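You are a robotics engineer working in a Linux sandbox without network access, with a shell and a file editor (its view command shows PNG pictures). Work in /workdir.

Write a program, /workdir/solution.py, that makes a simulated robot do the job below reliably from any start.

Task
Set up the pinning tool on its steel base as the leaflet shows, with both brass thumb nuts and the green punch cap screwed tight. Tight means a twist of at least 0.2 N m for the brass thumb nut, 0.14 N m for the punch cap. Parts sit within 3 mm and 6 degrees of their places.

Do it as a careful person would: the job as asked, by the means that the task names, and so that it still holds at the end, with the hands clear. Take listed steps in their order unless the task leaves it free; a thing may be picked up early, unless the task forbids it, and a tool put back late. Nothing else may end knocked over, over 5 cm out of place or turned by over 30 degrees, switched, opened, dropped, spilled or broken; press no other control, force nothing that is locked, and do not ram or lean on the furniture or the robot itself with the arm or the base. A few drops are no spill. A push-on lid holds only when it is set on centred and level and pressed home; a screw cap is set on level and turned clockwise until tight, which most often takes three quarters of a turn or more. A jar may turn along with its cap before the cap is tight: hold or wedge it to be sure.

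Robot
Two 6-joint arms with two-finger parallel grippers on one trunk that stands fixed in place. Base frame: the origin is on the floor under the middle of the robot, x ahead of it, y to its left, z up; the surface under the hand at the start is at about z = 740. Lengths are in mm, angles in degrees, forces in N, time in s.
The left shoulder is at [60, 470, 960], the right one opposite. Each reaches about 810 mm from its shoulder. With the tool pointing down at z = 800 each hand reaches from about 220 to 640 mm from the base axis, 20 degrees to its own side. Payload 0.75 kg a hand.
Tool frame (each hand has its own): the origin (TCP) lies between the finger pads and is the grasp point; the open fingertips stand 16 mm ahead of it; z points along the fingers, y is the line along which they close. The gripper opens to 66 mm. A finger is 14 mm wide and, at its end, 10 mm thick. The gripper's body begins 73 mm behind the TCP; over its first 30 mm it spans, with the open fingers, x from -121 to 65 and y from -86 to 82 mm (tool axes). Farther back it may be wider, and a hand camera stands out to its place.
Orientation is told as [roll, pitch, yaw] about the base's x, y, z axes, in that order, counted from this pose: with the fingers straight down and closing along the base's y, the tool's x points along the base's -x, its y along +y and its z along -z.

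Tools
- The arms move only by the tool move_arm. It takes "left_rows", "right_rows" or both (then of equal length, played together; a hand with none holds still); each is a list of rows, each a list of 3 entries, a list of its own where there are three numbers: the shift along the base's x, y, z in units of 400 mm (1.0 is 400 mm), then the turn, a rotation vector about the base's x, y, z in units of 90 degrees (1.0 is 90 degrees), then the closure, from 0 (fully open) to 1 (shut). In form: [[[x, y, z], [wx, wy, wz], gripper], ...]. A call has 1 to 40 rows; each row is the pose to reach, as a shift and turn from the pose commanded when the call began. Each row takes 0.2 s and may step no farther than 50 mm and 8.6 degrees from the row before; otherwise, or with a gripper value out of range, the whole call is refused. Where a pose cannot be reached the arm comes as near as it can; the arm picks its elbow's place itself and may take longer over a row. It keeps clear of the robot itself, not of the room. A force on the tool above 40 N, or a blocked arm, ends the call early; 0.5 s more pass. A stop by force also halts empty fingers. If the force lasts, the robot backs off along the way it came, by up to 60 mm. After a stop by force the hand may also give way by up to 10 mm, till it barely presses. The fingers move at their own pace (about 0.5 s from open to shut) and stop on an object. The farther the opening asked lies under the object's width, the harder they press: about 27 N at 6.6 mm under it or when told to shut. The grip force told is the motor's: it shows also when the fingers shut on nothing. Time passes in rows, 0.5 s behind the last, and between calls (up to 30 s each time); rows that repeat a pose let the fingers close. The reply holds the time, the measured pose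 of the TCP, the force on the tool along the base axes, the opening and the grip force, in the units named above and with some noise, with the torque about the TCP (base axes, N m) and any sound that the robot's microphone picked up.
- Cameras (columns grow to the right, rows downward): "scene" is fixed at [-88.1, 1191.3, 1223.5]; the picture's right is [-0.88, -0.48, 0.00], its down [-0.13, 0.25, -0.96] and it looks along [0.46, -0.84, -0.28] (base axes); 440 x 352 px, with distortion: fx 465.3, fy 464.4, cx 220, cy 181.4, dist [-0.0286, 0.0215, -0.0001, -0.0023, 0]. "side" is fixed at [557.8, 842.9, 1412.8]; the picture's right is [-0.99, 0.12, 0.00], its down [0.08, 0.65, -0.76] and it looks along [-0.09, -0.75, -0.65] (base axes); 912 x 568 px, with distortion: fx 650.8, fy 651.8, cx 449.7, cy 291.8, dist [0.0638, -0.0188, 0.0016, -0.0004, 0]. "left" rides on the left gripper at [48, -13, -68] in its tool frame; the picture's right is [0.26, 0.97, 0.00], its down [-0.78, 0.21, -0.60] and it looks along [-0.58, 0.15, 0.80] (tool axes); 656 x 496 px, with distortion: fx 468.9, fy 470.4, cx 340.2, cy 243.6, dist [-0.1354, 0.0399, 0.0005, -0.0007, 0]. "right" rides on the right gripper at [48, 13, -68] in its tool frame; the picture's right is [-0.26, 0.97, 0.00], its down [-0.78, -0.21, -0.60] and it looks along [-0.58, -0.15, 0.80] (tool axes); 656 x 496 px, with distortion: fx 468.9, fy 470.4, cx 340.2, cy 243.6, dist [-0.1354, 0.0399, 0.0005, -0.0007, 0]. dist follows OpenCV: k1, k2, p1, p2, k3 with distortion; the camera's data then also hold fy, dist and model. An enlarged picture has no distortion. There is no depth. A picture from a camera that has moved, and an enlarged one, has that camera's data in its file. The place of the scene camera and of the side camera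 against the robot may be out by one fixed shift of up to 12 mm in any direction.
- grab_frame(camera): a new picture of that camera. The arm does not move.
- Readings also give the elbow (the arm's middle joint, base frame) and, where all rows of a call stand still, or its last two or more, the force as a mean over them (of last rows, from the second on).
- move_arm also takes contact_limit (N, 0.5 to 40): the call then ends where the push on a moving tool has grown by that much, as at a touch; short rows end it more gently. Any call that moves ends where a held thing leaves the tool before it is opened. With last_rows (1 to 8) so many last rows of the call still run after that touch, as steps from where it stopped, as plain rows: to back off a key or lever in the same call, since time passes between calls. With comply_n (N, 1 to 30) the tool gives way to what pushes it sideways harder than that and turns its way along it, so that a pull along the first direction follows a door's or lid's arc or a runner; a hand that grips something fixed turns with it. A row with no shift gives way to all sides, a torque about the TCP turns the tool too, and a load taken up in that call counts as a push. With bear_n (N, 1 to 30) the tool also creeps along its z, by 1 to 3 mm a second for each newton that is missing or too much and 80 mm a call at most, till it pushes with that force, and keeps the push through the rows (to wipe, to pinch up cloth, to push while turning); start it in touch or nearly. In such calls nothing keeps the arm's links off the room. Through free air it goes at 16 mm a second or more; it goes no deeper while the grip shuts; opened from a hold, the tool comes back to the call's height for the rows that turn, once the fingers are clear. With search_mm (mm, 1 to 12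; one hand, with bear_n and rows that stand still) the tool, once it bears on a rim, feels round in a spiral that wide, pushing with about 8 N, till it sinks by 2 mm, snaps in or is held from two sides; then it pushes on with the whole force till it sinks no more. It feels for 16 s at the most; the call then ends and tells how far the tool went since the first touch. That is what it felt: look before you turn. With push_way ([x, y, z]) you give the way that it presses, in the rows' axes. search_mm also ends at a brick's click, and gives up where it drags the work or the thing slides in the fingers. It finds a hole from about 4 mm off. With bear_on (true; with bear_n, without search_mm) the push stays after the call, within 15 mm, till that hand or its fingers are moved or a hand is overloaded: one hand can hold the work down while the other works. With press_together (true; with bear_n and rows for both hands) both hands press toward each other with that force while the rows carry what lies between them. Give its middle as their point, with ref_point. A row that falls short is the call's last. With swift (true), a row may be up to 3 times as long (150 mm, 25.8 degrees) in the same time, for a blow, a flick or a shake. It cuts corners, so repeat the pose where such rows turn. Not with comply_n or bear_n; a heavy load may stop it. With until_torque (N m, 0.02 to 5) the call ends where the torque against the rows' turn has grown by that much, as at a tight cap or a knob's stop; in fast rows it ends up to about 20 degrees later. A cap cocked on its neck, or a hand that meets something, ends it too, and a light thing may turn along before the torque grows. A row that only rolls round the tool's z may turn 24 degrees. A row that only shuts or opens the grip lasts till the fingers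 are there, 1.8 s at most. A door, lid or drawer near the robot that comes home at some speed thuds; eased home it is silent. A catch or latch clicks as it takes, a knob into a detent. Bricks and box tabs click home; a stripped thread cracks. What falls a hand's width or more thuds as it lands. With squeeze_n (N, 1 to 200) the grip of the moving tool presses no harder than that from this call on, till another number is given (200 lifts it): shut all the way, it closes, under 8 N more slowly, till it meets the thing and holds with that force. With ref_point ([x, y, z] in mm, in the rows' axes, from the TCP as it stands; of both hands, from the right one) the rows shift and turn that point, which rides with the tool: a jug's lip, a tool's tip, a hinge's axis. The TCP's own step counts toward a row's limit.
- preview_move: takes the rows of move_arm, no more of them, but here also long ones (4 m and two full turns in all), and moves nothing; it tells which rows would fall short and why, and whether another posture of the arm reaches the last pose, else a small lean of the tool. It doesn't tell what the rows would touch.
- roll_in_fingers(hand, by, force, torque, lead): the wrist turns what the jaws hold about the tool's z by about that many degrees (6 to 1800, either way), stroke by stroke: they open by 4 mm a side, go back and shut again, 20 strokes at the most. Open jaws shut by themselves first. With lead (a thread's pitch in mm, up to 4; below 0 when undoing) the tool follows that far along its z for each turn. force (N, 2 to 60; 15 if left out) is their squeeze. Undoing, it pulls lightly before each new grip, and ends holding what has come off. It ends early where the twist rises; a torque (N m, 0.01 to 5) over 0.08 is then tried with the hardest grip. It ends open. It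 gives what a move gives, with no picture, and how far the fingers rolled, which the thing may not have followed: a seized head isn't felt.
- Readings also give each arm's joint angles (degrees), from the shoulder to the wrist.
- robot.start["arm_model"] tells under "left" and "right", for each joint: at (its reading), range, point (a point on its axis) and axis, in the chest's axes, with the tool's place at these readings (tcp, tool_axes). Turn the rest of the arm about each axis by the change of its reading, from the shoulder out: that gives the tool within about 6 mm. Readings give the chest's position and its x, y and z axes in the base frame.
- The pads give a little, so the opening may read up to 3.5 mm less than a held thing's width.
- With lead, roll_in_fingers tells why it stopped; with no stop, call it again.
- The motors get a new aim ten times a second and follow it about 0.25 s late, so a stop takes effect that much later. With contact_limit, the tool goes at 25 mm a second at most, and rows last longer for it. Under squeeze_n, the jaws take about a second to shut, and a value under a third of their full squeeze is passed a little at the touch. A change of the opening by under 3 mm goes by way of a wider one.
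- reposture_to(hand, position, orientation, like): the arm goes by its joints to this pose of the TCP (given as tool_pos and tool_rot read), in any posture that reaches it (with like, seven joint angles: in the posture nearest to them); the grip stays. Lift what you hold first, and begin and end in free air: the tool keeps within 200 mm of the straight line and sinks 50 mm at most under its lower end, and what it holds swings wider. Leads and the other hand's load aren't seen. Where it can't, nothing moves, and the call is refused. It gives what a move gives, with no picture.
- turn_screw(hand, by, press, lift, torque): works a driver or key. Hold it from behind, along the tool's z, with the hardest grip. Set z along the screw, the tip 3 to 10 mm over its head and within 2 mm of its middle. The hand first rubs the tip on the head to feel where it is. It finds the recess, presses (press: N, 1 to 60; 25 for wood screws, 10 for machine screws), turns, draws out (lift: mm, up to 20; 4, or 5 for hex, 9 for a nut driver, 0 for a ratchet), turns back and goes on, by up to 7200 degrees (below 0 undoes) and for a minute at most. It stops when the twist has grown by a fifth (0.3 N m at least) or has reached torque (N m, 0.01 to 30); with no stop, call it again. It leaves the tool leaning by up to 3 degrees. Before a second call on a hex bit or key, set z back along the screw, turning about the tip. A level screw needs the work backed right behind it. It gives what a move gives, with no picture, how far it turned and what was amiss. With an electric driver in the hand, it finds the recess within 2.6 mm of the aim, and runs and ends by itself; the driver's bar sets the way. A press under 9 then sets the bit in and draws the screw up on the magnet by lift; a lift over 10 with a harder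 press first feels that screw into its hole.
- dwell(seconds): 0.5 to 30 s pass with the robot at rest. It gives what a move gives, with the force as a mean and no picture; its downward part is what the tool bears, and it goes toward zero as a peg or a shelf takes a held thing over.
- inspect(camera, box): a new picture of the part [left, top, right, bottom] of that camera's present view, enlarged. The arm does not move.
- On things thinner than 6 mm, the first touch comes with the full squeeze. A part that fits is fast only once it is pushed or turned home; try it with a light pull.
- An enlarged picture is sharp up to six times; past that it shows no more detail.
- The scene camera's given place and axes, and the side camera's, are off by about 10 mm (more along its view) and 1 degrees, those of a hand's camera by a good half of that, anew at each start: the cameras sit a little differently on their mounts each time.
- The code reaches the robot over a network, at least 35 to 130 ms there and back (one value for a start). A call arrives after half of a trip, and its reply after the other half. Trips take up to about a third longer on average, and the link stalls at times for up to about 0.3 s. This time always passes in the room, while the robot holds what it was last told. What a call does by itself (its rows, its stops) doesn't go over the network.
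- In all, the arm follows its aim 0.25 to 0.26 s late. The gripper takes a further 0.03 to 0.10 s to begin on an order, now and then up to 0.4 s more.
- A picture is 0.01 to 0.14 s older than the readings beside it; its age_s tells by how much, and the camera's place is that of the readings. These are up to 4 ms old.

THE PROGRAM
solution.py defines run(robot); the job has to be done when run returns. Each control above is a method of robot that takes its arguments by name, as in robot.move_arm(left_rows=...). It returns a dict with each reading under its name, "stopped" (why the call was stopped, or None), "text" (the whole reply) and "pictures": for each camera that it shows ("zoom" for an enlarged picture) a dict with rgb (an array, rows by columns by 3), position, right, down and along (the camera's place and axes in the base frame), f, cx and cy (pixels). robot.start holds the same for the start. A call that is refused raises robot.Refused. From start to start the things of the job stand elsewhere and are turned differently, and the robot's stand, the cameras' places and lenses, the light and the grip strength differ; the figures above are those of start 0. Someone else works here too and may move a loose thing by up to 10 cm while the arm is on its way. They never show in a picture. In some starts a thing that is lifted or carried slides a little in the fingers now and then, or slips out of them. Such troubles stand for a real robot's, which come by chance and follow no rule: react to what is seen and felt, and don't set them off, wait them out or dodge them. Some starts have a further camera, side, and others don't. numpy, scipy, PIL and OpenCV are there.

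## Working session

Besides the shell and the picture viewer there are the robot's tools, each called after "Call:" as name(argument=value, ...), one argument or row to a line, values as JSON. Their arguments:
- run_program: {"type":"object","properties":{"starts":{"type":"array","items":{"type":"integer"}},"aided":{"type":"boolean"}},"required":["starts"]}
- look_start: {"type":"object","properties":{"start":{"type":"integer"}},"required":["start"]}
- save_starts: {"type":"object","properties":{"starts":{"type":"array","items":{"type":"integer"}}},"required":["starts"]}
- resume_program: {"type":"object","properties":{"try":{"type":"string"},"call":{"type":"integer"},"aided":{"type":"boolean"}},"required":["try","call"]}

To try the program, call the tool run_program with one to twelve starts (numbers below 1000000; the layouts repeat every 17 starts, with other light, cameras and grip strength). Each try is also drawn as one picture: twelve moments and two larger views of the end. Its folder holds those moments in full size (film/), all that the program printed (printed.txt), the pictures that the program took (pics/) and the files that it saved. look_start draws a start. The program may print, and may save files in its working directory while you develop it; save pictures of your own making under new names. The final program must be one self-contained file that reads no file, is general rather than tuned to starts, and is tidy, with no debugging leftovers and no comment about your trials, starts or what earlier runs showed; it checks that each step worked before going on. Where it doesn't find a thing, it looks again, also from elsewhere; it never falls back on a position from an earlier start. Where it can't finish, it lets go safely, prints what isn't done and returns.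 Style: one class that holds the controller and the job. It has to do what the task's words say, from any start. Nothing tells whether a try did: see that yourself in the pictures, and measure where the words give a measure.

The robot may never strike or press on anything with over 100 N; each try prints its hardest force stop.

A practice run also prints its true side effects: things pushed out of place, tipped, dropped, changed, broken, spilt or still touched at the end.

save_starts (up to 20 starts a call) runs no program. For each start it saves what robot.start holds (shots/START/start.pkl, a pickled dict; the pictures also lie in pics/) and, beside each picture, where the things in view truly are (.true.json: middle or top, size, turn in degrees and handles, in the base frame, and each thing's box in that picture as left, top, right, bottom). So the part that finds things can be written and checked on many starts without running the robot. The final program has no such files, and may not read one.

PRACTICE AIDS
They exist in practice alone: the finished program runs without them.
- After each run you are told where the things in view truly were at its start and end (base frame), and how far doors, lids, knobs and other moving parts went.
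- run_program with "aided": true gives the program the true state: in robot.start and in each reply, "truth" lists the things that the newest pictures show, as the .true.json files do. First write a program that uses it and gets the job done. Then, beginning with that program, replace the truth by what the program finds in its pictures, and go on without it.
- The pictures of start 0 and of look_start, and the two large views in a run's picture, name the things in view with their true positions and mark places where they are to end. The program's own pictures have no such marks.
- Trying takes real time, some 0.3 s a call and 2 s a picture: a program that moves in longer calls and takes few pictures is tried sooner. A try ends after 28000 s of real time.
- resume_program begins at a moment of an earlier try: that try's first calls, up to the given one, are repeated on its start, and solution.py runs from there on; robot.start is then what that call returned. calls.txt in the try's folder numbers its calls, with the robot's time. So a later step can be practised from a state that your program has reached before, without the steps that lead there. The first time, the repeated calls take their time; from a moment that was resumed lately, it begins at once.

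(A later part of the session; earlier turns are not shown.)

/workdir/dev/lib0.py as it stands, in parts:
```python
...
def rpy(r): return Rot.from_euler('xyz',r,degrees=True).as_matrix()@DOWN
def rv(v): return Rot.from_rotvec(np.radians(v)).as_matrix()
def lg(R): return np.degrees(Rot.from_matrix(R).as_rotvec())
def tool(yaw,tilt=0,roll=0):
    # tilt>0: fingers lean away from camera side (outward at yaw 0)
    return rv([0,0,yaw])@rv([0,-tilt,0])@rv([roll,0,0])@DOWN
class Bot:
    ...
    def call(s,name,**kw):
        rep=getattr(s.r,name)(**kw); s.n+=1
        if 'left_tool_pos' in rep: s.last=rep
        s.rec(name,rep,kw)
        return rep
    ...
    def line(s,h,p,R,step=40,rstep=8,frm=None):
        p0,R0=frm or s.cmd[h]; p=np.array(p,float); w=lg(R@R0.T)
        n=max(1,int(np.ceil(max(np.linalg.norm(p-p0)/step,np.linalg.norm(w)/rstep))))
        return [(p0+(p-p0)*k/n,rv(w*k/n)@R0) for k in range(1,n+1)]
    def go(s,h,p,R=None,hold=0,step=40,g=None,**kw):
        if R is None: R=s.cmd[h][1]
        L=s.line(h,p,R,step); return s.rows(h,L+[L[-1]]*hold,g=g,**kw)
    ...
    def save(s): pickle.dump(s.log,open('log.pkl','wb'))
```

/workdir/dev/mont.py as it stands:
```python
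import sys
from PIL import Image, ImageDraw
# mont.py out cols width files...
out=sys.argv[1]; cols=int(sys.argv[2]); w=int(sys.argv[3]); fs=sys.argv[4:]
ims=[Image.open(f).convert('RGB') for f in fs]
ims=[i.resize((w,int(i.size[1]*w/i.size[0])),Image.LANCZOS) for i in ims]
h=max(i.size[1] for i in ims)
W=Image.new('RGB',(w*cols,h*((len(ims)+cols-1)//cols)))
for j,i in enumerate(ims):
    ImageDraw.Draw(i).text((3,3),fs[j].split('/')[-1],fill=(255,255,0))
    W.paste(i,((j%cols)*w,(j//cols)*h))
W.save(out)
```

```bash
cd /workdir; ls -la --time-style=full-iso runs/003_start9/ runs/003_start10/ | grep -E "solution|log.pkl"; grep -n -E "real|STOP" runs/003_start9/printed.txt;  sed -n 1,62p runs/003_start9/printed.txt | sed -e 's/ T \[.*//' | cut -c1-170; sed -n 61,104p runs/003_start9/printed.txt | sed -e 's/ p \[[^]]*\]//; s/ w 66.*//; s/ F \[[^]]*\]//' | cut -c1-150
```

```text
-rw-r--r-- 1 agent agent  646333 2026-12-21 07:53:38.165466457 +0000 log.pkl
-rw-r--r-- 1 agent agent    1299 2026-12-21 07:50:49.012386992 +0000 solution.py
-rw-r--r-- 1 agent agent  646353 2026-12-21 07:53:38.917466483 +0000 log.pkl
-rw-r--r-- 1 agent agent    1299 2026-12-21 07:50:48.907913826 +0000 solution.py
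100:real 80.42119312286377
127:real 167.68662285804749
1 arr t 1.7 p [426.8 134.  899.6] err [-3.2  8.  -0.4] [0.5 0.7 0.6] q [42.4, 32.6, 0.0, 73.2, 0.2, 75.1, 22.9] F [-2.3, 1.8, -0.3]
2 dwell t 4.3 p [428.4 132.1 899.2] err [-1.6  6.1 -0.8] [0.1 0.4 0.5] q [42.5, 32.7, 0.0, 73.0, 0.2, 74.7, 22.9] F [-1.4, 1.1, -0.1]
3 dwell t 14.9 p [428.3 131.1 899.1] err [-1.7  5.1 -0.9] [0.  0.3 0.4] q [42.5, 32.8, 0.0, 72.9, 0.3, 74.6, 22.8] F [-0.8, 1.0, 0.4]
4 ax0 2 t 15.8 p [428.5 130.6 898.7] err [-3.5  4.6 -1.3] [0.  0.4 0.4] q [42.5, 33.0, 0.0, 72.6, 0.3, 74.8, 22.8] F [-2.7, 2.0, -0.9]
5 ax0 4 t 16.6 p [429.7 129.7 898.9] err [-4.3  3.7 -1.1] [0.  0.4 0.2] q [42.5, 33.3, 0.0, 72.0, 0.3, 75.1, 22.7] F [-3.7, 1.6, -0.3]
6 ax0 6 t 17.4 p [431.2 128.3 898. ] err [-4.8  2.3 -2. ] [0.  0.4 0.1] q [42.5, 33.8, 0.0, 71.4, 0.3, 75.3, 22.5] F [-2.3, 3.0, -0.8]
7 ax0 10 t 18.3 p [434.8 127.6 897.7] err [-5.2  1.6 -2.3] [0.  0.4 0. ] q [42.3, 34.4, 0.0, 70.3, 0.3, 75.7, 22.2] F [-2.7, 2.0, -0.1]
8 ax0 14 t 19.1 p [439.1 127.3 897.9] err [-4.9  1.3 -2.1] [0.  0.4 0. ] q [42.0, 35.2, 0.0, 69.0, 0.3, 76.2, 21.9] F [-2.8, 2.0, -0.1]
9 ax0 12 t 19.9 p [439.3 127.3 898. ] err [-2.7  1.3 -2. ] [0.  0.4 0. ] q [42.0, 35.2, 0.0, 68.9, 0.3, 76.3, 21.9] F [-0.6, 1.5, 0.0]
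10 ax0 10 t 20.8 p [439.6 127.  897. ] err [-0.4  1.  -3. ] [0.  0.3 0. ] q [42.0, 35.2, 0.0, 69.0, 0.3, 76.0, 21.9] F [1.3, -1.1, 1.1]
11 ax0 8 t 21.6 p [438.2 128.5 894.7] err [ 0.2  2.5 -5.3] [0.2 0.6 0. ] q [42.0, 35.2, 0.0, 69.6, 0.3, 75.8, 21.9] F [2.1, -2.4, 0.2]
12 ax0 6 t 22.5 p [436.9 129.6 891.8] err [ 0.9  3.6 -8.2] [ 0.4  0.8 -0. ] q [42.0, 35.2, 0.0, 70.1, 0.3, 75.6, 21.9] F [3.4, -2.0, 0.3]
13 ax0 4 t 23.3 p [434.3 130.8 889.4] err [  0.3   4.8 -10.6] [0.6 1.  0.1] q [42.1, 35.0, 0.0, 71.0, 0.3, 75.2, 22.1] F [3.3, -2.5, -1.1]
14 ax0 2 t 24.1 p [431.6 130.5 889.8] err [ -0.4   4.5 -10.2] [0.6 1.1 0.1] q [42.3, 34.6, 0.0, 71.6, 0.3, 75.0, 22.3] F [3.4, -2.9, -0.7]
15 ax0 0 t 24.9 p [429.5 130.1 889.5] err [ -0.5   4.1 -10.5] [0.6 1.  0.1] q [42.5, 34.3, 0.0, 72.0, 0.3, 74.8, 22.5] F [3.2, -2.2, -0.2]
16 ax0 -2 t 25.8 p [427.9 129.5 889.7] err [ -0.1   3.5 -10.3] [0.6 1.  0.1] q [42.7, 34.1, 0.0, 72.4, 0.3, 74.6, 22.6] F [2.9, -3.1, -0.7]
17 ax0 -4 t 26.6 p [426.2 129.8 889.9] err [  0.2   3.8 -10.1] [0.6 1.  0.1] q [42.8, 33.8, 0.0, 72.9, 0.3, 74.4, 22.8] F [2.8, -2.2, 0.3]
18 ax0 -8 t 27.4 p [421.9 129.1 890.4] err [-0.1  3.1 -9.6] [ 0.6  1.  -0. ] q [43.2, 33.2, 0.0, 73.9, 0.3, 74.0, 23.1] F [2.4, -2.5, 0.0]
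19 ax0 -12 t 28.3 p [418.4 129.4 890.6] err [ 0.4  3.4 -9.4] [ 0.6  1.  -0. ] q [43.5, 32.7, 0.0, 74.8, 0.3, 73.7, 23.4] F [2.3, -1.8, -0.2]
20 ax0 -8 t 29.1 p [417.9 129.8 890.8] err [-4.1  3.8 -9.2] [ 0.7  1.1 -0. ] q [43.5, 32.7, 0.0, 74.7, 0.3, 73.9, 23.4] F [-1.0, 2.5, -1.0]
21 ax0 -4 t 30.0 p [420.4 127.3 895.1] err [-5.6  1.3 -4.9] [ 0.2  0.7 -0. ] q [43.5, 32.7, 0.0, 73.9, 0.3, 74.1, 23.4] F [-2.5, 1.8, -0.5]
22 ax0 0 t 30.8 p [423.9 126.1 898.7] err [-6.1  0.1 -1.3] [0.  0.4 0. ] q [43.3, 32.9, 0.0, 72.8, 0.3, 74.7, 23.1] F [-2.6, 1.5, -0.2]
23 ax1 2 t 31.6 p [425.5 127.5 898.7] err [-4.5 -0.5 -1.3] [0.  0.3 0. ] q [43.0, 32.9, 0.0, 72.7, 0.3, 74.6, 22.9] F [-0.1, -0.6, 0.0]
24 ax1 4 t 32.4 p [427.  128.2 898.5] err [-3.  -1.8 -1.5] [-0.1  0.3  0. ] q [42.9, 32.9, 0.0, 72.7, 0.3, 74.5, 22.7] F [0.4, 0.4, 0.5]
25 ax1 6 t 33.3 p [427.2 129.8 896.9] err [-2.8 -2.2 -3.1] [0.  0.3 0. ] q [42.7, 32.9, 0.0, 73.1, 0.3, 74.3, 22.6] F [1.6, -1.1, 0.5]
26 ax1 10 t 34.1 p [427.4 134.3 893.1] err [-2.6 -1.7 -6.9] [ 0.2  0.7 -0. ] q [42.3, 32.9, 0.0, 73.9, 0.3, 73.9, 22.2] F [2.2, -2.0, 0.0]
27 ax1 14 t 34.9 p [426.3 139.3 890.2] err [-3.7 -0.7 -9.8] [ 0.6  1.  -0. ] q [42.0, 32.5, 0.0, 75.1, 0.3, 73.5, 21.8] F [3.0, -3.1, -0.5]
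28 ax1 12 t 35.8 p [426.3 139.4 890.4] err [-3.7  1.4 -9.6] [ 0.6  1.  -0. ] q [41.9, 32.5, 0.0, 75.1, 0.3, 73.5, 21.8] F [2.5, -1.6, -0.1]
29 ax1 10 t 36.6 p [426.2 139.5 890.5] err [-3.8  3.5 -9.5] [ 0.6  1.1 -0. ] q [41.9, 32.5, 0.0, 75.1, 0.3, 73.6, 21.8] F [-0.2, 0.1, -1.1]
30 ax1 8 t 37.4 p [426.2 139.6 891.1] err [-3.8  5.6 -8.9] [ 0.6  1.1 -0. ] q [41.9, 32.5, 0.0, 75.0, 0.3, 73.7, 21.8] F [-1.1, 1.1, -0.8]
31 ax1 6 t 38.2 p [427.4 138.  893.6] err [-2.6  6.  -6.4] [0.4 0.8 0.1] q [42.0, 32.5, 0.0, 74.5, 0.3, 73.9, 22.0] F [-2.0, 1.2, -0.7]
32 ax1 4 t 39.1 p [427.9 136.  896.2] err [-2.1  6.  -3.8] [0.2 0.6 0.1] q [42.1, 32.5, 0.0, 74.0, 0.3, 74.1, 22.1] F [-2.1, 2.0, -0.8]
33 ax1 2 t 39.9 p [428.2 133.2 897.8] err [-1.8  5.2 -2.2] [0.  0.4 0.1] q [42.3, 32.6, 0.0, 73.4, 0.3, 74.3, 22.3] F [-2.0, 2.6, 0.4]
34 ax1 0 t 40.7 p [428.6 131.  898.5] err [-1.4  5.  -1.5] [0.  0.4 0.1] q [42.5, 33.0, 0.0, 72.7, 0.3, 74.7, 22.5] F [-2.0, 2.5, 0.3]
35 ax1 -2 t 41.6 p [427.8 129.5 898.1] err [-2.2  5.5 -1.9] [0.  0.4 0.1] q [42.7, 33.1, 0.0, 72.6, 0.3, 74.7, 22.6] F [-2.0, 1.7, 0.6]
36 ax1 -4 t 42.4 p [428.2 127.1 898.4] err [-1.8  5.1 -1.6] [0.  0.4 0.1] q [42.9, 33.4, 0.0, 71.9, 0.3, 75.0, 22.8] F [-2.5, 2.0, -0.4]
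37 ax1 -8 t 43.2 p [427.7 123.2 897.9] err [-2.3  5.2 -2.1] [0.1 0.5 0. ] q [43.2, 34.0, 0.0, 71.1, 0.3, 75.4, 23.1] F [-2.6, 2.1, -0.2]
38 ax1 -12 t 44.1 p [428.7 119.9 897.6] err [-1.3  5.9 -2.4] [0.  0.4 0.1] q [43.4, 34.7, 0.0, 69.9, 0.3, 75.8, 23.4] F [-2.1, 2.7, 0.0]
39 ax1 -8 t 44.9 p [429.  119.2 897. ] err [-1.   1.2 -3. ] [-0.1  0.4  0.1] q [43.5, 34.7, 0.0, 70.0, 0.3, 75.6, 23.4] F [1.5, -1.3, 0.1]
40 ax1 -4 t 45.8 p [426.9 121.  892.4] err [-3.1 -1.  -7.6] [ 0.2  0.7 -0. ] q [43.5, 34.7, 0.0, 70.8, 0.3, 75.2, 23.4] F [1.9, -1.7, 0.2]
41 ax1 0 t 46.6 p [426.2 125.  889.6] err [ -3.8  -1.  -10.4] [ 0.6  1.1 -0. ] q [43.2, 34.6, 0.0, 71.7, 0.3, 74.9, 23.1] F [1.9, -3.1, 0.4]
42 ax2 2 t 47.5 p [425.8 125.5 889.7] err [ -4.2  -0.5 -12.3] [ 0.7  1.1 -0. ] q [43.2, 34.5, 0.0, 71.7, 0.3, 75.1, 23.0] F [1.2, -1.5, -0.9]
43 ax2 4 t 48.3 p [425.3 126.1 891.1] err [ -4.7   0.1 -12.9] [ 0.8  1.2 -0. ] q [43.2, 34.4, 0.0, 71.7, 0.3, 75.4, 23.0] F [1.3, -1.3, -0.7]
44 ax2 6 t 49.1 p [425.2 126.1 893.5] err [ -4.8   0.1 -12.5] [ 0.7  1.1 -0. ] q [43.2, 34.1, 0.0, 71.7, 0.3, 75.5, 23.0] F [0.9, -2.0, -0.5]
45 ax2 10 t 50.0 p [424.  127.5 895.3] err [ -6.    1.5 -14.7] [ 0.9  1.4 -0. ] q [43.2, 33.9, 0.0, 71.7, 0.3, 76.1, 23.0] F [0.3, -1.0, -1.9]
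46 ax2 14 t 50.8 p [423.3 128.  898.5] err [ -6.7   2.  -15.5] [ 1.1  1.6 -0. ] q [43.1, 33.7, 0.0, 71.4, 0.3, 76.8, 23.0] F [-0.4, 0.1, -0.8]
47 ax2 12 t 51.6 p [423.6 127.8 899. ] err [ -6.4   1.8 -13. ] [ 1.1  1.5 -0. ] q [43.1, 33.7, 0.0, 71.4, 0.3, 76.8, 23.0] F [0.4, 0.0, -1.0]
48 ax2 10 t 52.5 p [424.5 127.3 899.2] err [ -5.5   1.3 -10.8] [ 0.8  1.3 -0. ] q [43.1, 33.7, 0.0, 71.3, 0.3, 76.5, 23.0] F [0.1, -0.2, -1.0]
49 ax2 8 t 53.3 p [425.6 126.4 899.3] err [-4.4  0.4 -8.7] [ 0.6  1.  -0. ] q [43.1, 33.7, 0.0, 71.3, 0.3, 76.1, 22.9] F [2.1, -0.7, -0.6]
50 ax2 6 t 54.1 p [426.  126.  898.5] err [-4.   0.  -7.5] [ 0.4  0.8 -0. ] q [43.1, 33.7, 0.0, 71.5, 0.3, 75.7, 22.9] F [2.4, -3.1, -0.6]
51 ax2 4 t 55.0 p [426.4 125.8 898.3] err [-3.6 -0.2 -5.7] [ 0.2  0.7 -0. ] q [43.1, 33.6, 0.0, 71.5, 0.3, 75.5, 22.9] F [1.1, -1.3, -0.5]
52 ax2 2 t 55.8 p [426.6 125.6 897.5] err [-3.4 -0.4 -4.5] [0.2 0.6 0. ] q [43.1, 33.6, 0.0, 71.7, 0.3, 75.2, 22.9] F [1.9, -1.3, 0.4]
53 ax2 0 t 56.6 p [427.  125.3 897.1] err [-3.  -0.7 -2.9] [0.  0.4 0. ] q [43.1, 33.6, 0.0, 71.8, 0.3, 75.0, 22.9] F [1.7, -1.9, 0.2]
54 ax2 -2 t 57.5 p [427.  125.6 895.3] err [-3.  -0.4 -2.7] [0.  0.4 0. ] q [43.1, 33.6, 0.0, 72.2, 0.3, 74.5, 22.9] F [0.8, -1.8, -0.3]
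55 ax2 -4 t 58.3 p [426.9 125.5 893.9] err [-3.1 -0.5 -2.1] [-0.1  0.4  0. ] q [43.1, 33.6, 0.0, 72.4, 0.3, 74.2, 22.9] F [0.8, -1.1, 0.6]
56 ax2 -8 t 59.1 p [427.1 126.2 891.7] err [-2.9  0.2 -0.3] [-0.2  0.2  0. ] q [43.1, 33.6, 0.0, 72.9, 0.3, 73.5, 22.9] F [1.1, -0.4, 0.9]
57 ax2 -12 t 60.0 p [427.8 124.9 890.7] err [-2.2 -1.1  2.7] [-0.4 -0.1 -0. ] q [43.1, 33.6, 0.0, 73.1, 0.3, 72.9, 22.9] F [-0.4, -1.1, 0.1]
58 ax2 -8 t 60.8 p [426.6 126.4 890.5] err [-3.4  0.4 -1.5] [-0.1  0.3  0. ] q [43.0, 33.6, 0.0, 73.1, 0.3, 73.4, 22.9] F [-0.6, 0.6, 0.3]
59 ax2 -4 t 61.6 p [425.1 127.5 890.4] err [-4.9  1.5 -5.6] [ 0.2  0.7 -0. ] q [43.0, 33.6, 0.0, 73.1, 0.3, 74.0, 22.9] F [-2.1, 1.5, -0.8]
60 ax2 0 t 62.5 p [424.5 128.3 891.8] err [-5.5  2.3 -8.2] [ 0.6  1.  -0. ] q [43.0, 33.6, 0.0, 72.9, 0.3, 74.6, 22.9] F [-2.2, 1.4, -0.6]
61 rot0 1 t 63.4 p [426.6 128.9 896. ] err [-3.4  2.9 -4. ] [-0.1  0.6 -0.1] q [43.0, 33.6, 0.0, 72.0, -0.2, 75.5, 22.9] F [-2.1, 2.4, 0.1]
62 rot0 2 t 64.2 p [428.2 130.7 898.3] err [-1.8  4.7 -1.7] [-0.5  0.3 -0.2] q [43.0, 33.6, 0.0, 71.6, -0.9, 76.1, 23.0] F [-2.6, 2.5, 0.2]
61 rot0 1 t 63.4 err [-3.4  2.9 -4. ] [-0.1  0.6 -0.1] q [43.0, 33.6, 0.0, 72.0, -0.2, 75.5, 22.9] T [-0.03, -0.01, -0.03]
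62 rot0 2 t 64.2 err [-1.8  4.7 -1.7] [-0.5  0.3 -0.2] q [43.0, 33.6, 0.0, 71.6, -0.9, 76.1, 23.0] T [-0.03, 0.02, -0.08]
63 rot0 4 t 65.1 err [-2.1  4.7 -1.9] [-0.3  0.3 -0. ] q [43.7, 34.7, 0.0, 69.8, -2.5, 78.4, 24.1] T [-0.01, -0.01, -0.05]
64 rot0 6 t 65.9 err [-1.8  5.1 -1.9] [-0.5  0.3  0. ] q [44.1, 35.7, 0.0, 68.1, -3.8, 80.3, 24.8] T [-0.02, 0.0, -0.03]
65 rot0 5 t 66.7 err [-1.5  2.5 -1.7] [-0.1  0.2  0. ] q [44.1, 35.7, 0.0, 68.1, -3.4, 79.8, 24.8] T [0.06, 0.01, -0.03]
66 rot0 4 t 67.5 err [-2.   0.9 -5.5] [0.2 0.3 0.1] q [44.1, 35.7, 0.0, 68.7, -2.9, 78.7, 24.8] T [0.04, 0.0, -0.02]
67 rot0 3 t 68.4 err [-3.7 -1.4 -8.5] [0.3 0.6 0.1] q [44.1, 35.7, 0.0, 69.3, -2.0, 77.7, 24.6] T [0.0, 0.01, 0.03]
68 rot0 2 t 69.2 err [-3.3 -0.2 -9.9] [0.6 0.7 0.1] q [43.7, 35.2, 0.0, 70.4, -1.4, 76.6, 24.1] T [0.05, 0.01, 0.03]
69 rot0 0 t 70.1 err [ -3.9  -1.  -10.4] [ 0.7  1.  -0. ] q [43.2, 34.5, 0.0, 71.7, 0.2, 75.0, 23.1] T [0.01, 0.02, 0.04]
70 rot0 -2 t 70.9 err [-4.1 -0.9 -9.2] [ 0.7  0.8 -0.1] q [42.7, 33.3, 0.0, 73.6, 1.6, 72.7, 22.0] T [0.03, -0.01, 0.0]
71 rot0 -4 t 71.7 err [ -3.7   0.  -10.4] [ 0.5  1.  -0. ] q [41.9, 32.5, 0.0, 75.3, 3.5, 70.7, 20.8] T [0.02, 0.03, 0.04]
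72 rot0 -2 t 72.6 err [-2.9  5.5 -7.6] [ 0.1  1.  -0. ] q [41.9, 32.5, 0.0, 74.9, 2.2, 72.3, 21.2] T [-0.04, 0.02, -0.04]
73 rot0 0 t 73.4 err [-2.8  4.7 -1.7] [-0.2  0.3  0.1] q [42.6, 32.6, 0.0, 73.3, 0.4, 74.2, 22.5] T [0.0, -0.01, 0.03]
74 rot1 1 t 74.3 err [-3.5  3.2 -1.1] [-0.2  0.   0.2] q [42.6, 33.1, 0.0, 72.5, 0.9, 75.1, 22.6] T [0.04, -0.02, 0.01]
75 rot1 2 t 75.1 err [-5.   0.7 -2. ] [-0.1  0.4 -0.1] q [42.6, 34.0, 0.0, 71.1, 1.8, 76.7, 22.0] T [0.0, -0.05, -0.01]
76 rot1 4 t 76.0 err [-4.4  1.5 -1.2] [ 0.1  0.1 -0.1] q [42.1, 35.0, 0.0, 69.2, 2.8, 79.0, 21.3] T [-0.04, -0.02, 0.03]
77 rot1 6 t 76.9 err [-4.6  1.5 -1.9] [-0.   0.1  0. ] q [41.5, 36.1, 0.0, 67.5, 4.1, 81.1, 20.7] T [0.01, -0.01, 0.03]
78 rot1 5 t 77.7 err [-2.2  1.2 -2.5] [-0.   0.4 -0.1] q [41.5, 36.2, 0.0, 67.4, 3.7, 80.5, 20.7] T [-0.01, 0.05, -0.01]
79 rot1 4 t 78.6 err [-0.2  1.7 -6. ] [-0.1  0.7 -0.1] q [41.5, 36.2, 0.0, 68.1, 3.2, 79.3, 20.7] T [0.01, 0.04, -0.03]
80 rot1 3 t 79.4 err [  0.4   3.7 -10.7] [ 0.3  1.1 -0.1] q [41.6, 36.1, 0.0, 69.1, 2.5, 78.2, 20.9] T [0.01, -0.01, -0.02]
81 rot1 2 t 80.2 err [  0.5   3.7 -10.7] [0.1 1.2 0. ] q [41.8, 35.4, 0.0, 70.3, 2.1, 76.8, 21.2] T [-0.01, 0.04, -0.01]
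82 rot1 0 t 81.1 err [ -1.2   3.  -10.8] [0.3 1.3 0.1] q [42.5, 34.5, 0.0, 72.0, 0.7, 74.8, 22.3] T [0.01, 0.01, -0.05]
83 rot1 -2 t 81.9 err [-1.2  3.3 -9.9] [0.3 1.  0.1] q [43.1, 33.2, 0.0, 74.0, -0.9, 72.4, 23.4] T [-0.01, 0.02, 0.0]
84 rot1 -4 t 82.8 err [ -0.9   2.6 -10.3] [0.3 1.2 0.1] q [43.6, 32.4, 0.0, 75.5, -2.2, 70.4, 24.3] T [0.01, 0.01, -0.01]
85 rot1 -2 t 83.6 err [-5.8  2.4 -7.2] [0.3 0.8 0.1] q [43.6, 32.3, 0.0, 75.0, -1.1, 72.1, 24.0] T [-0.01, 0.02, 0.01]
86 rot1 0 t 84.4 err [-5.5  1.3 -2.2] [-0.2  0.2 -0.1] q [43.2, 32.7, 0.0, 73.3, 0.2, 74.1, 23.0] T [-0.02, -0.03, 0.0]
87 rot2 1 t 85.2 err [-5.   1.4 -1.4] [ 0.1  0.5 -0.6] q [43.1, 33.0, 0.0, 72.6, 0.3, 74.9, 23.3] T [-0.04, 0.0, -0.02]
88 rot2 2 t 86.1 err [-3.6  0.2 -1.5] [-0.3  0.2 -0.7] q [43.1, 33.0, 0.0, 72.6, 0.3, 74.4, 24.2] T [0.0, 0.0, 0.0]
89 rot2 4 t 86.9 err [-3.7  0.4 -1.5] [-0.2  0.2 -0.5] q [43.1, 33.0, 0.0, 72.6, 0.3, 74.4, 26.4] T [-0.03, -0.01, 0.02]
90 rot2 6 t 87.8 err [-3.8  0.6 -1.5] [-0.1  0.2 -0.5] q [43.0, 33.0, 0.0, 72.6, 0.3, 74.5, 28.4] T [0.02, -0.01, -0.03]
91 rot2 5 t 88.6 err [-4.3  1.1 -1.6] [0.  0.4 0.1] q [43.0, 33.0, 0.0, 72.6, 0.3, 74.7, 28.0] T [-0.05, -0.02, 0.04]
92 rot2 4 t 89.5 err [-3.1  0.  -1.2] [-0.3  0.1 -0. ] q [43.0, 33.1, 0.0, 72.6, 0.3, 74.3, 26.9] T [-0.01, -0.04, 0.05]
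93 rot2 3 t 90.3 err [-3.6  0.5 -1.2] [-0.1  0.2  0.2] q [43.0, 33.1, 0.0, 72.6, 0.3, 74.5, 26.1] T [-0.03, -0.01, 0.04]
94 rot2 2 t 91.2 err [-4.2  1.2 -1.9] [0.  0.4 0.3] q [43.0, 33.2, 0.0, 72.5, 0.3, 74.8, 25.2] T [-0.02, -0.02, 0.06]
95 rot2 0 t 92.0 err [-3.   0.  -1.9] [-0.2  0.2  0.2] q [43.0, 33.2, 0.0, 72.5, 0.4, 74.4, 23.1] T [0.01, 0.01, 0.0]
96 rot2 -2 t 92.9 err [-3.6  0.8 -2.2] [0.  0.5 0. ] q [43.0, 33.3, 0.0, 72.3, 0.4, 74.8, 20.9] T [0.0, 0.01, 0.02]
97 rot2 -4 t 93.8 err [-3.4  0.6 -2.2] [-0.   0.4  0.3] q [43.0, 33.3, 0.0, 72.3, 0.4, 74.8, 19.1] T [0.0, -0.05, 0.03]
98 rot2 -2 t 94.7 err [-2.5 -0.5 -2.3] [-0.4  0.2 -0.6] q [43.0, 33.3, 0.0, 72.3, 0.4, 74.3, 20.2] T [-0.01, 0.0, -0.07]
99 rot2 0 t 95.5 err [-3.2  0.1 -2.2] [-0.1  0.4 -0.7] q [43.0, 33.3, 0.0, 72.3, 0.4, 74.6, 22.1] T [-0.04, 0.03, 0.02]
real 80.42119312286377
100 view t 97.0 err [-0.5  0.6 -4.2] [-0.1  0.9 -0. ] q [35.5, 13.4, 0.0, 96.1, 10.6, 63.6, -7.1] T [0.04, 0.01, 0.02]
102 view t 99.2 err [-3.   4.  -1.5] [-0.4  1.5  0.5] q [47.6, 35.2, 0.0, 68.1, -10.3, 83.3, -24.9] T [-0.04, -0.02, 0.05]
104 view t 101.3 err [-21.   16.5 -18.1] [ -4.3  -2.7 -18.2] q [46.0, 61.7, 0.0, 20.7, -6.4, 116.4, -6.6] T [0.01, -0.09, 0.0]
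106 view t 103.6 err [-20.4  16.7 -12.5] [ -6.4  -6.8 -15.1] q [35.1, 20.7, 0.0, 94.2, 8.8, 58.5, -55.4] T [0.03, 0.06, 0.02]
```

```bash
cd /workdir; cat > dev/fitkin.py <<'E'
import pickle,numpy as np,sys
sys.path.insert(0,'dev')
from lib0 import *
from scipy.optimize import least_squares
np.set_printoptions(precision=2,suppress=True,linewidth=170)
def fk_model(m,q):
    R=np.eye(3);t=np.zeros(3)
    for j in range(7):
        a=np.array(m['axis'][j]); 
        if np.linalg.norm(a)<.5: continue
        a=a/np.linalg.norm(a)
        Rj=rv(a*(q[j]-m['at'][j])); p=np.array(m['point'][j])
        t=t+R@(p-Rj@p); R=R@Rj
    return R@np.array(m['tcp'])+t+[0,0,960], R@np.array(m['tool_axes']).T
def fk(x,q):
    # x: sx,sy,sz,L1,a1,L2,L3, off2,off4,off6, ex, off1, off7
    Rz=rv([0,0,-q[0]+x[11]]); p=np.array(x[:3]).copy()
    R=Rz@rv([0,q[1]+x[7],0]); p=p+R@[x[4],0,x[3]]; el=p.copy()
    R=R@rv([0,q[3]+x[8],0]); p=p+R@[x[10],0,x[5]]
    R=R@rv([0,0,-q[4]])@rv([0,q[5]+x[9],0]); p=p+R@[0,0,x[6]]
    R=R@rv([0,0,-q[6]+x[12]])
    return p,R,el
for s in (9,10):
    L=pickle.load(open(f'runs/003_start{s}/log.pkl','rb'))
    m=L[0]['arm_model']['left']
    D=[d for d in L if 'left_tool_pos' in d]
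    e=np.array([np.r_[fk_model(m,d['left_joint angles'])[0]-d['left_tool_pos'],lg(fk_model(m,d['left_joint angles'])[1]@rpy(d['left_tool_rot']).T)] for d in D])
    print('model err',e[-26:].mean(0),e[-26:].std(0),e[:50].mean(0),e[:50].std(0))
    def res(x):
        o=[]
        for d in D[::4]+D[-26:]:
            p,R,el=fk(x,d['left_joint angles']); o+=[*(p-d['left_tool_pos']),*(5*lg(R@rpy(d['left_tool_rot']).T))]
        return np.r_[o,(x-x0)*.01]
    x0=np.array([60,470,960,300,60,300,200,0,0,0,0,0,0.])
    r=least_squares(res,x0); print(r.x,np.std(r.fun), np.std(res(x0)))
    e=np.array([fk(x0,d['left_joint angles'])[2]-d['left_elbow'] for d in D]); print(e[-26:].mean(0),e[-26:].std(0)); print(e[-26::5])
    print(np.array(m['point']), m['tcp'])
print([ (d['n'],d['text'][-300:]) for d in L if d['n']==104])
E
python3 dev/fitkin.py
```

```text
model err [ 0.08 -0.07 -0.06 -0.01  0.   -0.  ] [0.23 0.23 0.27 0.05 0.05 0.04] [ 0.03 -0.05  0.04 -0.02  0.02  0.  ] [0.25 0.22 0.29 0.04 0.04 0.05]
[ 60.13 469.8  960.22 299.76  59.94 299.93 199.88  -0.11   0.01   0.08   0.68   0.02  -0.04] 0.26714631908320197 0.37335207498932194
[ 0.53 -0.17 -0.45] [1.2  1.64 1.41]
[[ 2.32 -1.67 -1.17]
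 [ 0.43  3.35 -1.32]
 [-0.64 -1.31  0.5 ]
 [ 0.36 -1.4  -1.37]
 [ 1.22 -0.72  0.14]
 [ 1.62  0.01 -1.34]]
[[ 60.  470.  -48. ]
 [ 60.  470.    0. ]
 [ 60.  470.    0. ]
 [137.7 403.  288.1]
 [289.2 272.4 287.3]
 [365.  207.1 286.9]
 [363.1 208.6 182.2]] [361.6, 210.0, 87.2]
model err [-0.05  0.08  0.05  0.01 -0.01  0.  ] [0.23 0.25 0.28 0.05 0.04 0.05] [-0.08 -0.03  0.04  0.01  0.02  0.  ] [0.23 0.2  0.31 0.04 0.04 0.05]
[ 60.25 469.67 958.99 299.68  59.88 299.39 199.23  -0.06  -0.     0.02  -0.29   0.    -0.04] 0.2611179349289083 0.3553785723750986
[ 0.78 -0.25 -0.42] [1.65 1.53 1.39]
[[ 1.59 -1.07 -0.94]
 [-0.35  0.74  0.72]
 [ 2.95 -3.58 -1.6 ]
 [-0.73 -0.9   1.68]
 [ 0.78 -1.24 -0.74]
 [ 0.82  0.18 -1.55]]
[[ 60.  470.  -48. ]
 [ 60.  470.    0. ]
 [ 60.  470.    0. ]
 [116.8 372.3 284.2]
 [216.8 200.6 306.5]
 [266.8 114.7 317.7]
 [265.7 116.6 213. ]] [264.7, 118.3, 118.0]
[(104, "ht_width: 65.8\nright_gripper_force: 0.2\nright_joint angles: [50.7, 10.8, 0.0, 79.8, 0.1, 90.8, 50.3]\nright_elbow: [131.1, -383.7, 1244.9]\nleft joints allow a turn about the tool's z of: [190.0, -160.0]\nchest position: [0.1, -0.1, 960.0]\nchest axes: [[1.0, 0.0, 0.0], [0.0, 1.0, 0.0], [0.0, 0.0, 1.0]]")]
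```

```bash
cd /workdir; cat > dev/kin.py <<'E'
import numpy as np
from lib0 import *
SH={'left':np.array([60,470,960.]),'right':np.array([60,-470,960.])}
def Ry(a): a=np.radians(a); c,s=np.cos(a),np.sin(a); return np.array([[c,0,s],[0,1,0],[-s,0,c]])
def Rz(a): a=np.radians(a); c,s=np.cos(a),np.sin(a); return np.array([[c,-s,0],[s,c,0],[0,0,1]])
# internal joints: q0 about +z, q3,q5 about +z local (same for both arms)
def toq(h,j):
    s=-1 if h=='left' else 1
    return np.array([s*j[0],j[1],j[3],s*j[4],j[5],s*j[6]])
def frames(h,q):
    p=SH[h].copy(); R=Rz(q[0]); O=[p.copy(),p.copy()]; A=[np.array([0,0,1.]),R[:,1].copy()]
    R=R@Ry(q[1]); p=p+R@[60,0,300]; O.append(p.copy()); A.append(R[:,1].copy())
    R=R@Ry(q[2]); p=p+R@[0,0,300]; O+= [p.copy(),p.copy(),p.copy()]; A.append(R[:,2].copy())
    R=R@Rz(q[3]); A.append(R[:,1].copy()); R=R@Ry(q[4]); A.append(R[:,2].copy()); R=R@Rz(q[5])
    return p+R[:,2]*199.7,R,np.array(O),np.array(A)
def fk(h,q): return frames(h,q)[:2]
def ik(h,p,R,near=None):
    w=p-R[:,2]*199.7-SH[h]; q0=np.degrees(np.arctan2(w[1],w[0])); r=np.hypot(w[0],w[1]); d=np.hypot(r,w[2]); L1=np.hypot(60,300)
    c=(d*d-L1*L1-300**2)/(2*L1*300)
    if abs(c)>1: return None
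    e=np.arccos(c); a=np.arctan2(r,w[2])-np.arctan2(300*np.sin(e),L1+300*np.cos(e)); off=np.degrees(np.arctan2(60,300))
    q1=np.degrees(a)-off; q2=np.degrees(e)+off
    M=(Rz(q0)@Ry(q1+q2)).T@R
    q4=np.degrees(np.arccos(np.clip(M[2,2],-1,1))); q3=np.degrees(np.arctan2(M[1,2],M[0,2])); q5=np.degrees(np.arctan2(M[2,1],-M[2,0]))
    return np.array([q0,q1,q2,q3,q4,q5])
E
cat > dev/plot.py <<'E'
import numpy as np, cv2
def plot(panels,out,w=900,h=170,cols=1):
    ims=[]
    C=[(200,0,0),(0,0,220),(0,150,0),(0,160,200),(160,0,160),(0,0,0)]
    for pn in panels:
        title,series=pn[0],pn[1]; dots=len(pn)>2
        im=np.full((h,w,3),255,np.uint8)
        xs=np.concatenate([np.asarray(s[0],float) for s in series]); ys=np.concatenate([np.asarray(s[1],float) for s in series])
        x0,x1,y0,y1=xs.min(),xs.max()+1e-9,ys.min(),ys.max()+1e-9
        X=lambda x:(50+(np.asarray(x)-x0)/(x1-x0)*(w-60)); Y=lambda y:(h-18-(np.asarray(y)-y0)/(y1-y0)*(h-34))
        for t in np.linspace(y0,y1,5): cv2.line(im,(50,int(Y(t))),(w-10,int(Y(t))),(225,)*3); cv2.putText(im,f'{t:.2f}',(0,int(Y(t))+4),0,.35,(0,0,0))
        for t in np.linspace(x0,x1,5): cv2.putText(im,f'{t:.1f}',(int(X(t))-18,h-4),0,.35,(0,0,0))
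        for k,(x,y) in enumerate(series):
            P=np.c_[X(x),Y(y)].astype(np.int32)
            if not dots: cv2.polylines(im,[P],False,C[k%6],1,cv2.LINE_AA)
            for p in P: cv2.circle(im,tuple(map(int,p)),2,C[k%6],-1)
        cv2.putText(im,title,(55,11),0,.4,(0,0,0)); ims.append(im)
    while len(ims)%cols: ims.append(np.full((h,w,3),255,np.uint8))
    cv2.imwrite(out,np.vstack([np.hstack(ims[i:i+cols]) for i in range(0,len(ims),cols)]))
E
cat > dev/t1.py <<'E'
import pickle,sys; sys.path.insert(0,'dev')
from kin import *; from plot import plot
np.set_printoptions(precision=2,suppress=True,linewidth=170)
P=[]
for s in (9,10):
    L=pickle.load(open(f'runs/003_start{s}/log.pkl','rb'))
    D=[d for d in L if 'left_tool_pos' in d][1:100]
    q=np.array([ik('left',np.array(d['left_tool_pos']),rpy(d['left_tool_rot'])) for d in D])
    qr=np.array([toq('left',d['left_joint angles']) for d in D]); print((q-qr).mean(0),(q-qr).std(0))
    qc=np.array([ik('left',*d['cmd']['left']) for d in D])
    P.append([(f's{s} j{j} err, dcmd',[(range(len(q)),qr[:,j]-qc[:,j]),(range(1,len(q)),np.clip(np.diff(qc[:,j]),-1,1))]) for j in range(6)])
plot([p for pp in zip(*P) for p in pp],'v/a.png',w=750,h=180,cols=2)
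E
python3 dev/t1.py
```

```text
[-0.01 -0.1   0.15  0.03 -0.09 -0.07] [0.03 0.04 0.06 0.03 0.05 0.05]
[-0.01 -0.1   0.13  0.04 -0.08 -0.07] [0.03 0.04 0.05 0.04 0.05 0.05]
```

View /workdir/v/a.png

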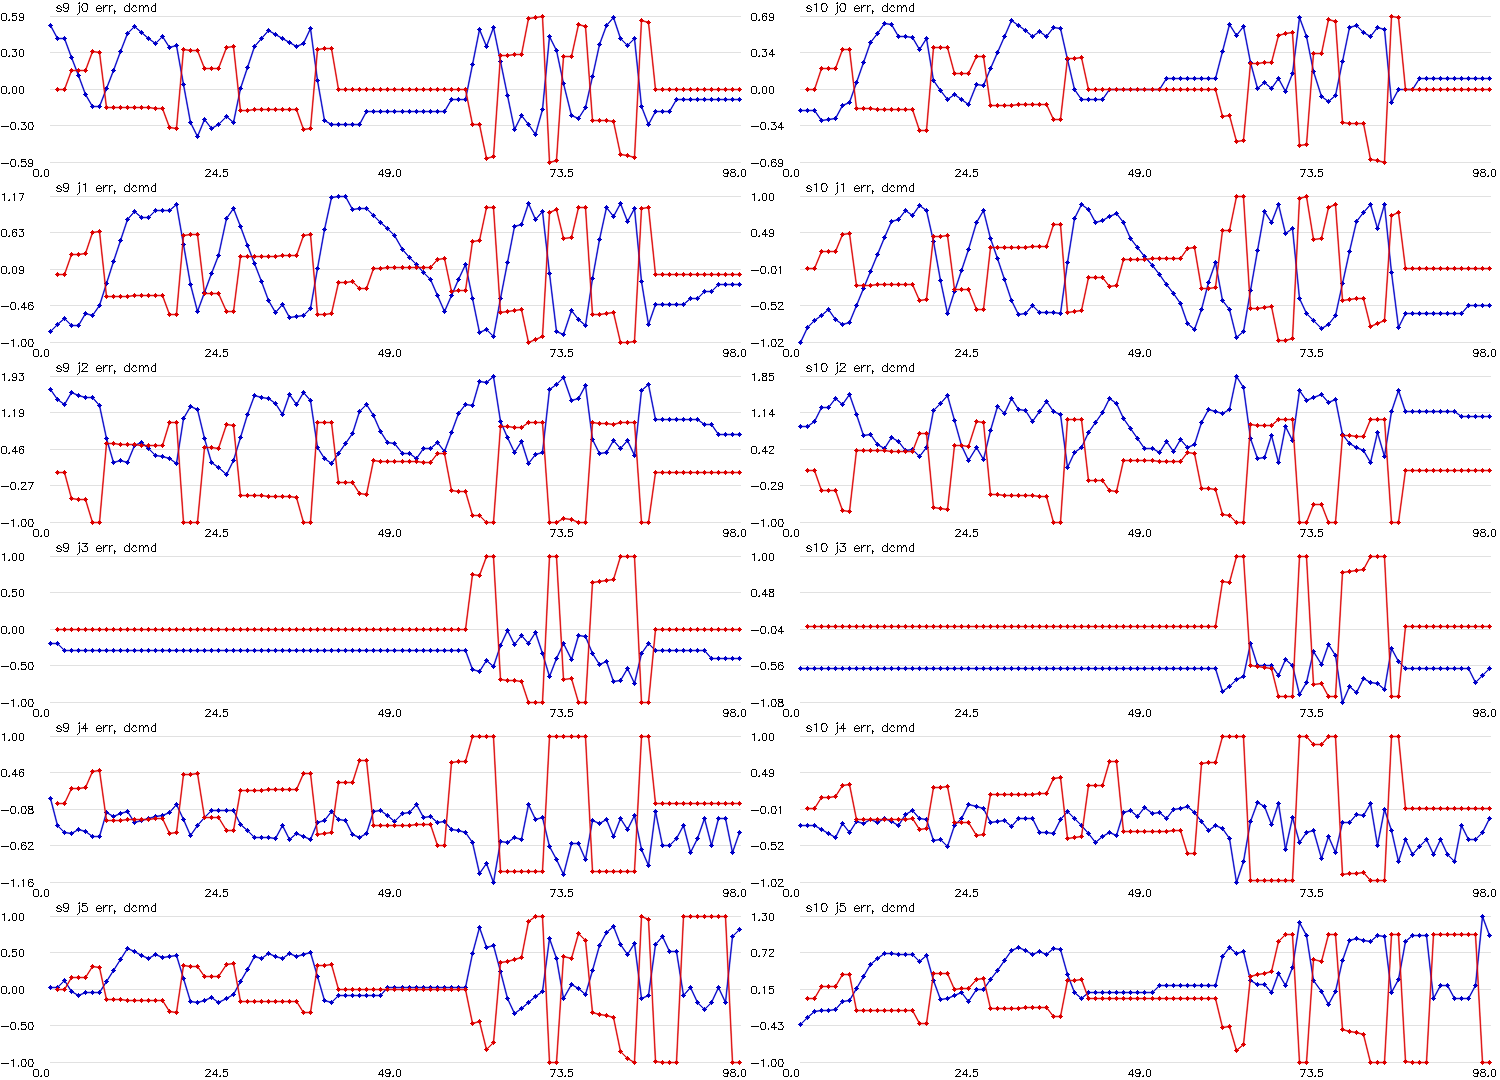

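```bash
cd /workdir; sed -i 's/R@\[60,0,300\]/R@[59.55,0,300]/; s/np.hypot(60,300)/np.hypot(59.55,300)/; s/np.arctan2(60,300)/np.arctan2(59.55,300)/; s/199\.7\b/199.74/g' dev/kin.py; python3 dev/t1.py
cat > solution.py <<'E'
import sys,time; sys.path.insert(0,'/workdir/dev')
from lib0 import *
import kin
def run(robot):
    b=Bot(robot)
    T=robot.start['truth']
    camo={'left':np.array([48,-13,-68.]),'right':np.array([48,13,-68.])}
    done=set()
    import cv2
    k=0
    for o in T:
        n=o['name']
        if n in done or 'plug' in n: continue
        c=np.array(o['centre']); h='left' if c[1]>0 else 'right'
        if n=='guide pillar' and c[1]<300: continue
        if n=='brass thumb nut' and c[0]>500: continue
        done.add(n); sg=1 if h=='left' else -1
        for yaw,tilt in ((-10*sg,-22),(-80*sg,12)):
            R=tool(yaw,tilt)
            d=R@np.array([-0.40,0.1*sg,0.91]); dist=215 if n in('tool base','top bar') else 200
            if n=='guide pillar': dist=230
            p=c-d*dist-R@camo[h]
            while True:
                q=kin.ik(h,p,R)
                if q is not None and q[1]<62 and q[4]<120: break
                tilt+=3; R=tool(yaw,tilt); d=R@np.array([-0.40,0.1*sg,0.91]); p=c-d*dist-R@camo[h]
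                if tilt>40: q=None; break
            if q is None: continue
            p0=b.cmd[h][0].copy(); p0[2]=max(p0[2],900); b.go(h,p0)
            b.go(h,[p[0],p[1],max(p[2],900)],R); b.go(h,p,R,hold=1)
            b.tag=n
            pic=b.call('grab_frame',camera=h)['pictures'][h]
            v=c-pic['position']; u=np.array([v@pic['right'],v@pic['down']])/(v@pic['along'])*pic['f']+[pic['cx'],pic['cy']]
            s=max(o['size'])*pic['f']/dist*.55+45
            box=[max(0,u[0]-s),max(0,u[1]-s*.75),min(655,u[0]+s),min(495,u[1]+s*.75)]
            b.call('inspect',camera=h,box=[int(x) for x in box])
        b.go(h,[330,200*sg,950],tool(0))
    b.save()
E
```

```text
[-0.01 -0.01  0.03  0.03 -0.06 -0.07] [0.03 0.04 0.06 0.03 0.05 0.05]
[-0.01 -0.02  0.02  0.04 -0.05 -0.07] [0.03 0.04 0.05 0.04 0.05 0.05]
```

Call:
run_program(
  starts=[9],
  aided=true,
)

```text
start 9: the program ran to its end; ended at 116 s after 110 calls; force stops 0; side effects: none; picture: runs/004_start9/film.png
truly, at the start (base frame, mm): tool base middle [450.0, 126.0, 768.0], turned -86.0 degrees; nest block middle [398.0, -57.0, 746.0], turned 90.0 degrees; anvil bush middle [347.0, 191.0, 752.0], turned 128.0 degrees; strap clamp middle [384.0, -242.0, 744.0], turned 8.0 degrees; guide pillar middle [576.0, 368.0, 788.0], turned -90.0 degrees; die spring middle [461.0, 295.0, 760.0], turned -178.0 degrees; strap clamp middle [362.0, 40.0, 744.0], turned -88.0 degrees; guide pillar middle [576.0, 252.0, 788.0], turned -90.0 degrees; die spring middle [417.0, 279.0, 760.0], turned 107.0 degrees; top bar middle [550.0, -72.0, 752.0], turned -179.0 degrees; punch middle [533.0, 428.0, 746.0], turned -92.0 degrees; brass thumb nut middle [561.0, 127.0, 747.0],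 turned -102.0 degrees; brass thumb nut middle [422.0, 339.0, 747.0], turned -85.0 degrees; punch cap middle [325.0, -28.0, 757.0], turned 126.0 degrees; yellow plug middle [355.0, -309.0, 746.0], turned 0.0 degrees; blue plug middle [390.0, -321.0, 746.0], turned 0.0 degrees
truly, at the end (base frame, mm): tool base middle [450.0, 126.0, 768.0], turned -86.0 degrees; nest block middle [398.0, -57.0, 746.0], turned 90.0 degrees; anvil bush middle [347.0, 191.0, 752.0], turned 128.0 degrees; strap clamp middle [384.0, -242.0, 744.0], turned 8.0 degrees; guide pillar middle [576.0, 368.0, 788.0], turned -90.0 degrees; die spring middle [461.0, 295.0, 760.0], turned -178.0 degrees; strap clamp middle [362.0, 40.0, 744.0], turned -88.0 degrees; guide pillar middle [576.0, 252.0, 788.0], turned -90.0 degrees; die spring middle [417.0, 279.0, 760.0], turned 107.0 degrees; top bar middle [550.0, -72.0, 752.0], turned -179.0 degrees; punch middle [533.0, 428.0, 746.0], turned -92.0 degrees; brass thumb nut middle [561.0, 127.0, 747.0], turned -102.0 degrees; brass thumb nut middle [422.0, 339.0, 747.0], turned -85.0 degrees; punch cap middle [325.0, -28.0, 757.0], turned 126.0 degrees; yellow plug middle [355.0, -309.0, 746.0], turned 0.0 degrees; blue plug middle [390.0, -321.0, 746.0], turned 0.0 degrees
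```

```bash
cd /workdir; ls runs/004_start9/pics/*zoom.png | wc -l; python3 dev/mont.py v/a.png 4 480 runs/004_start9/pics/*zoom.png
```

```text
20
```

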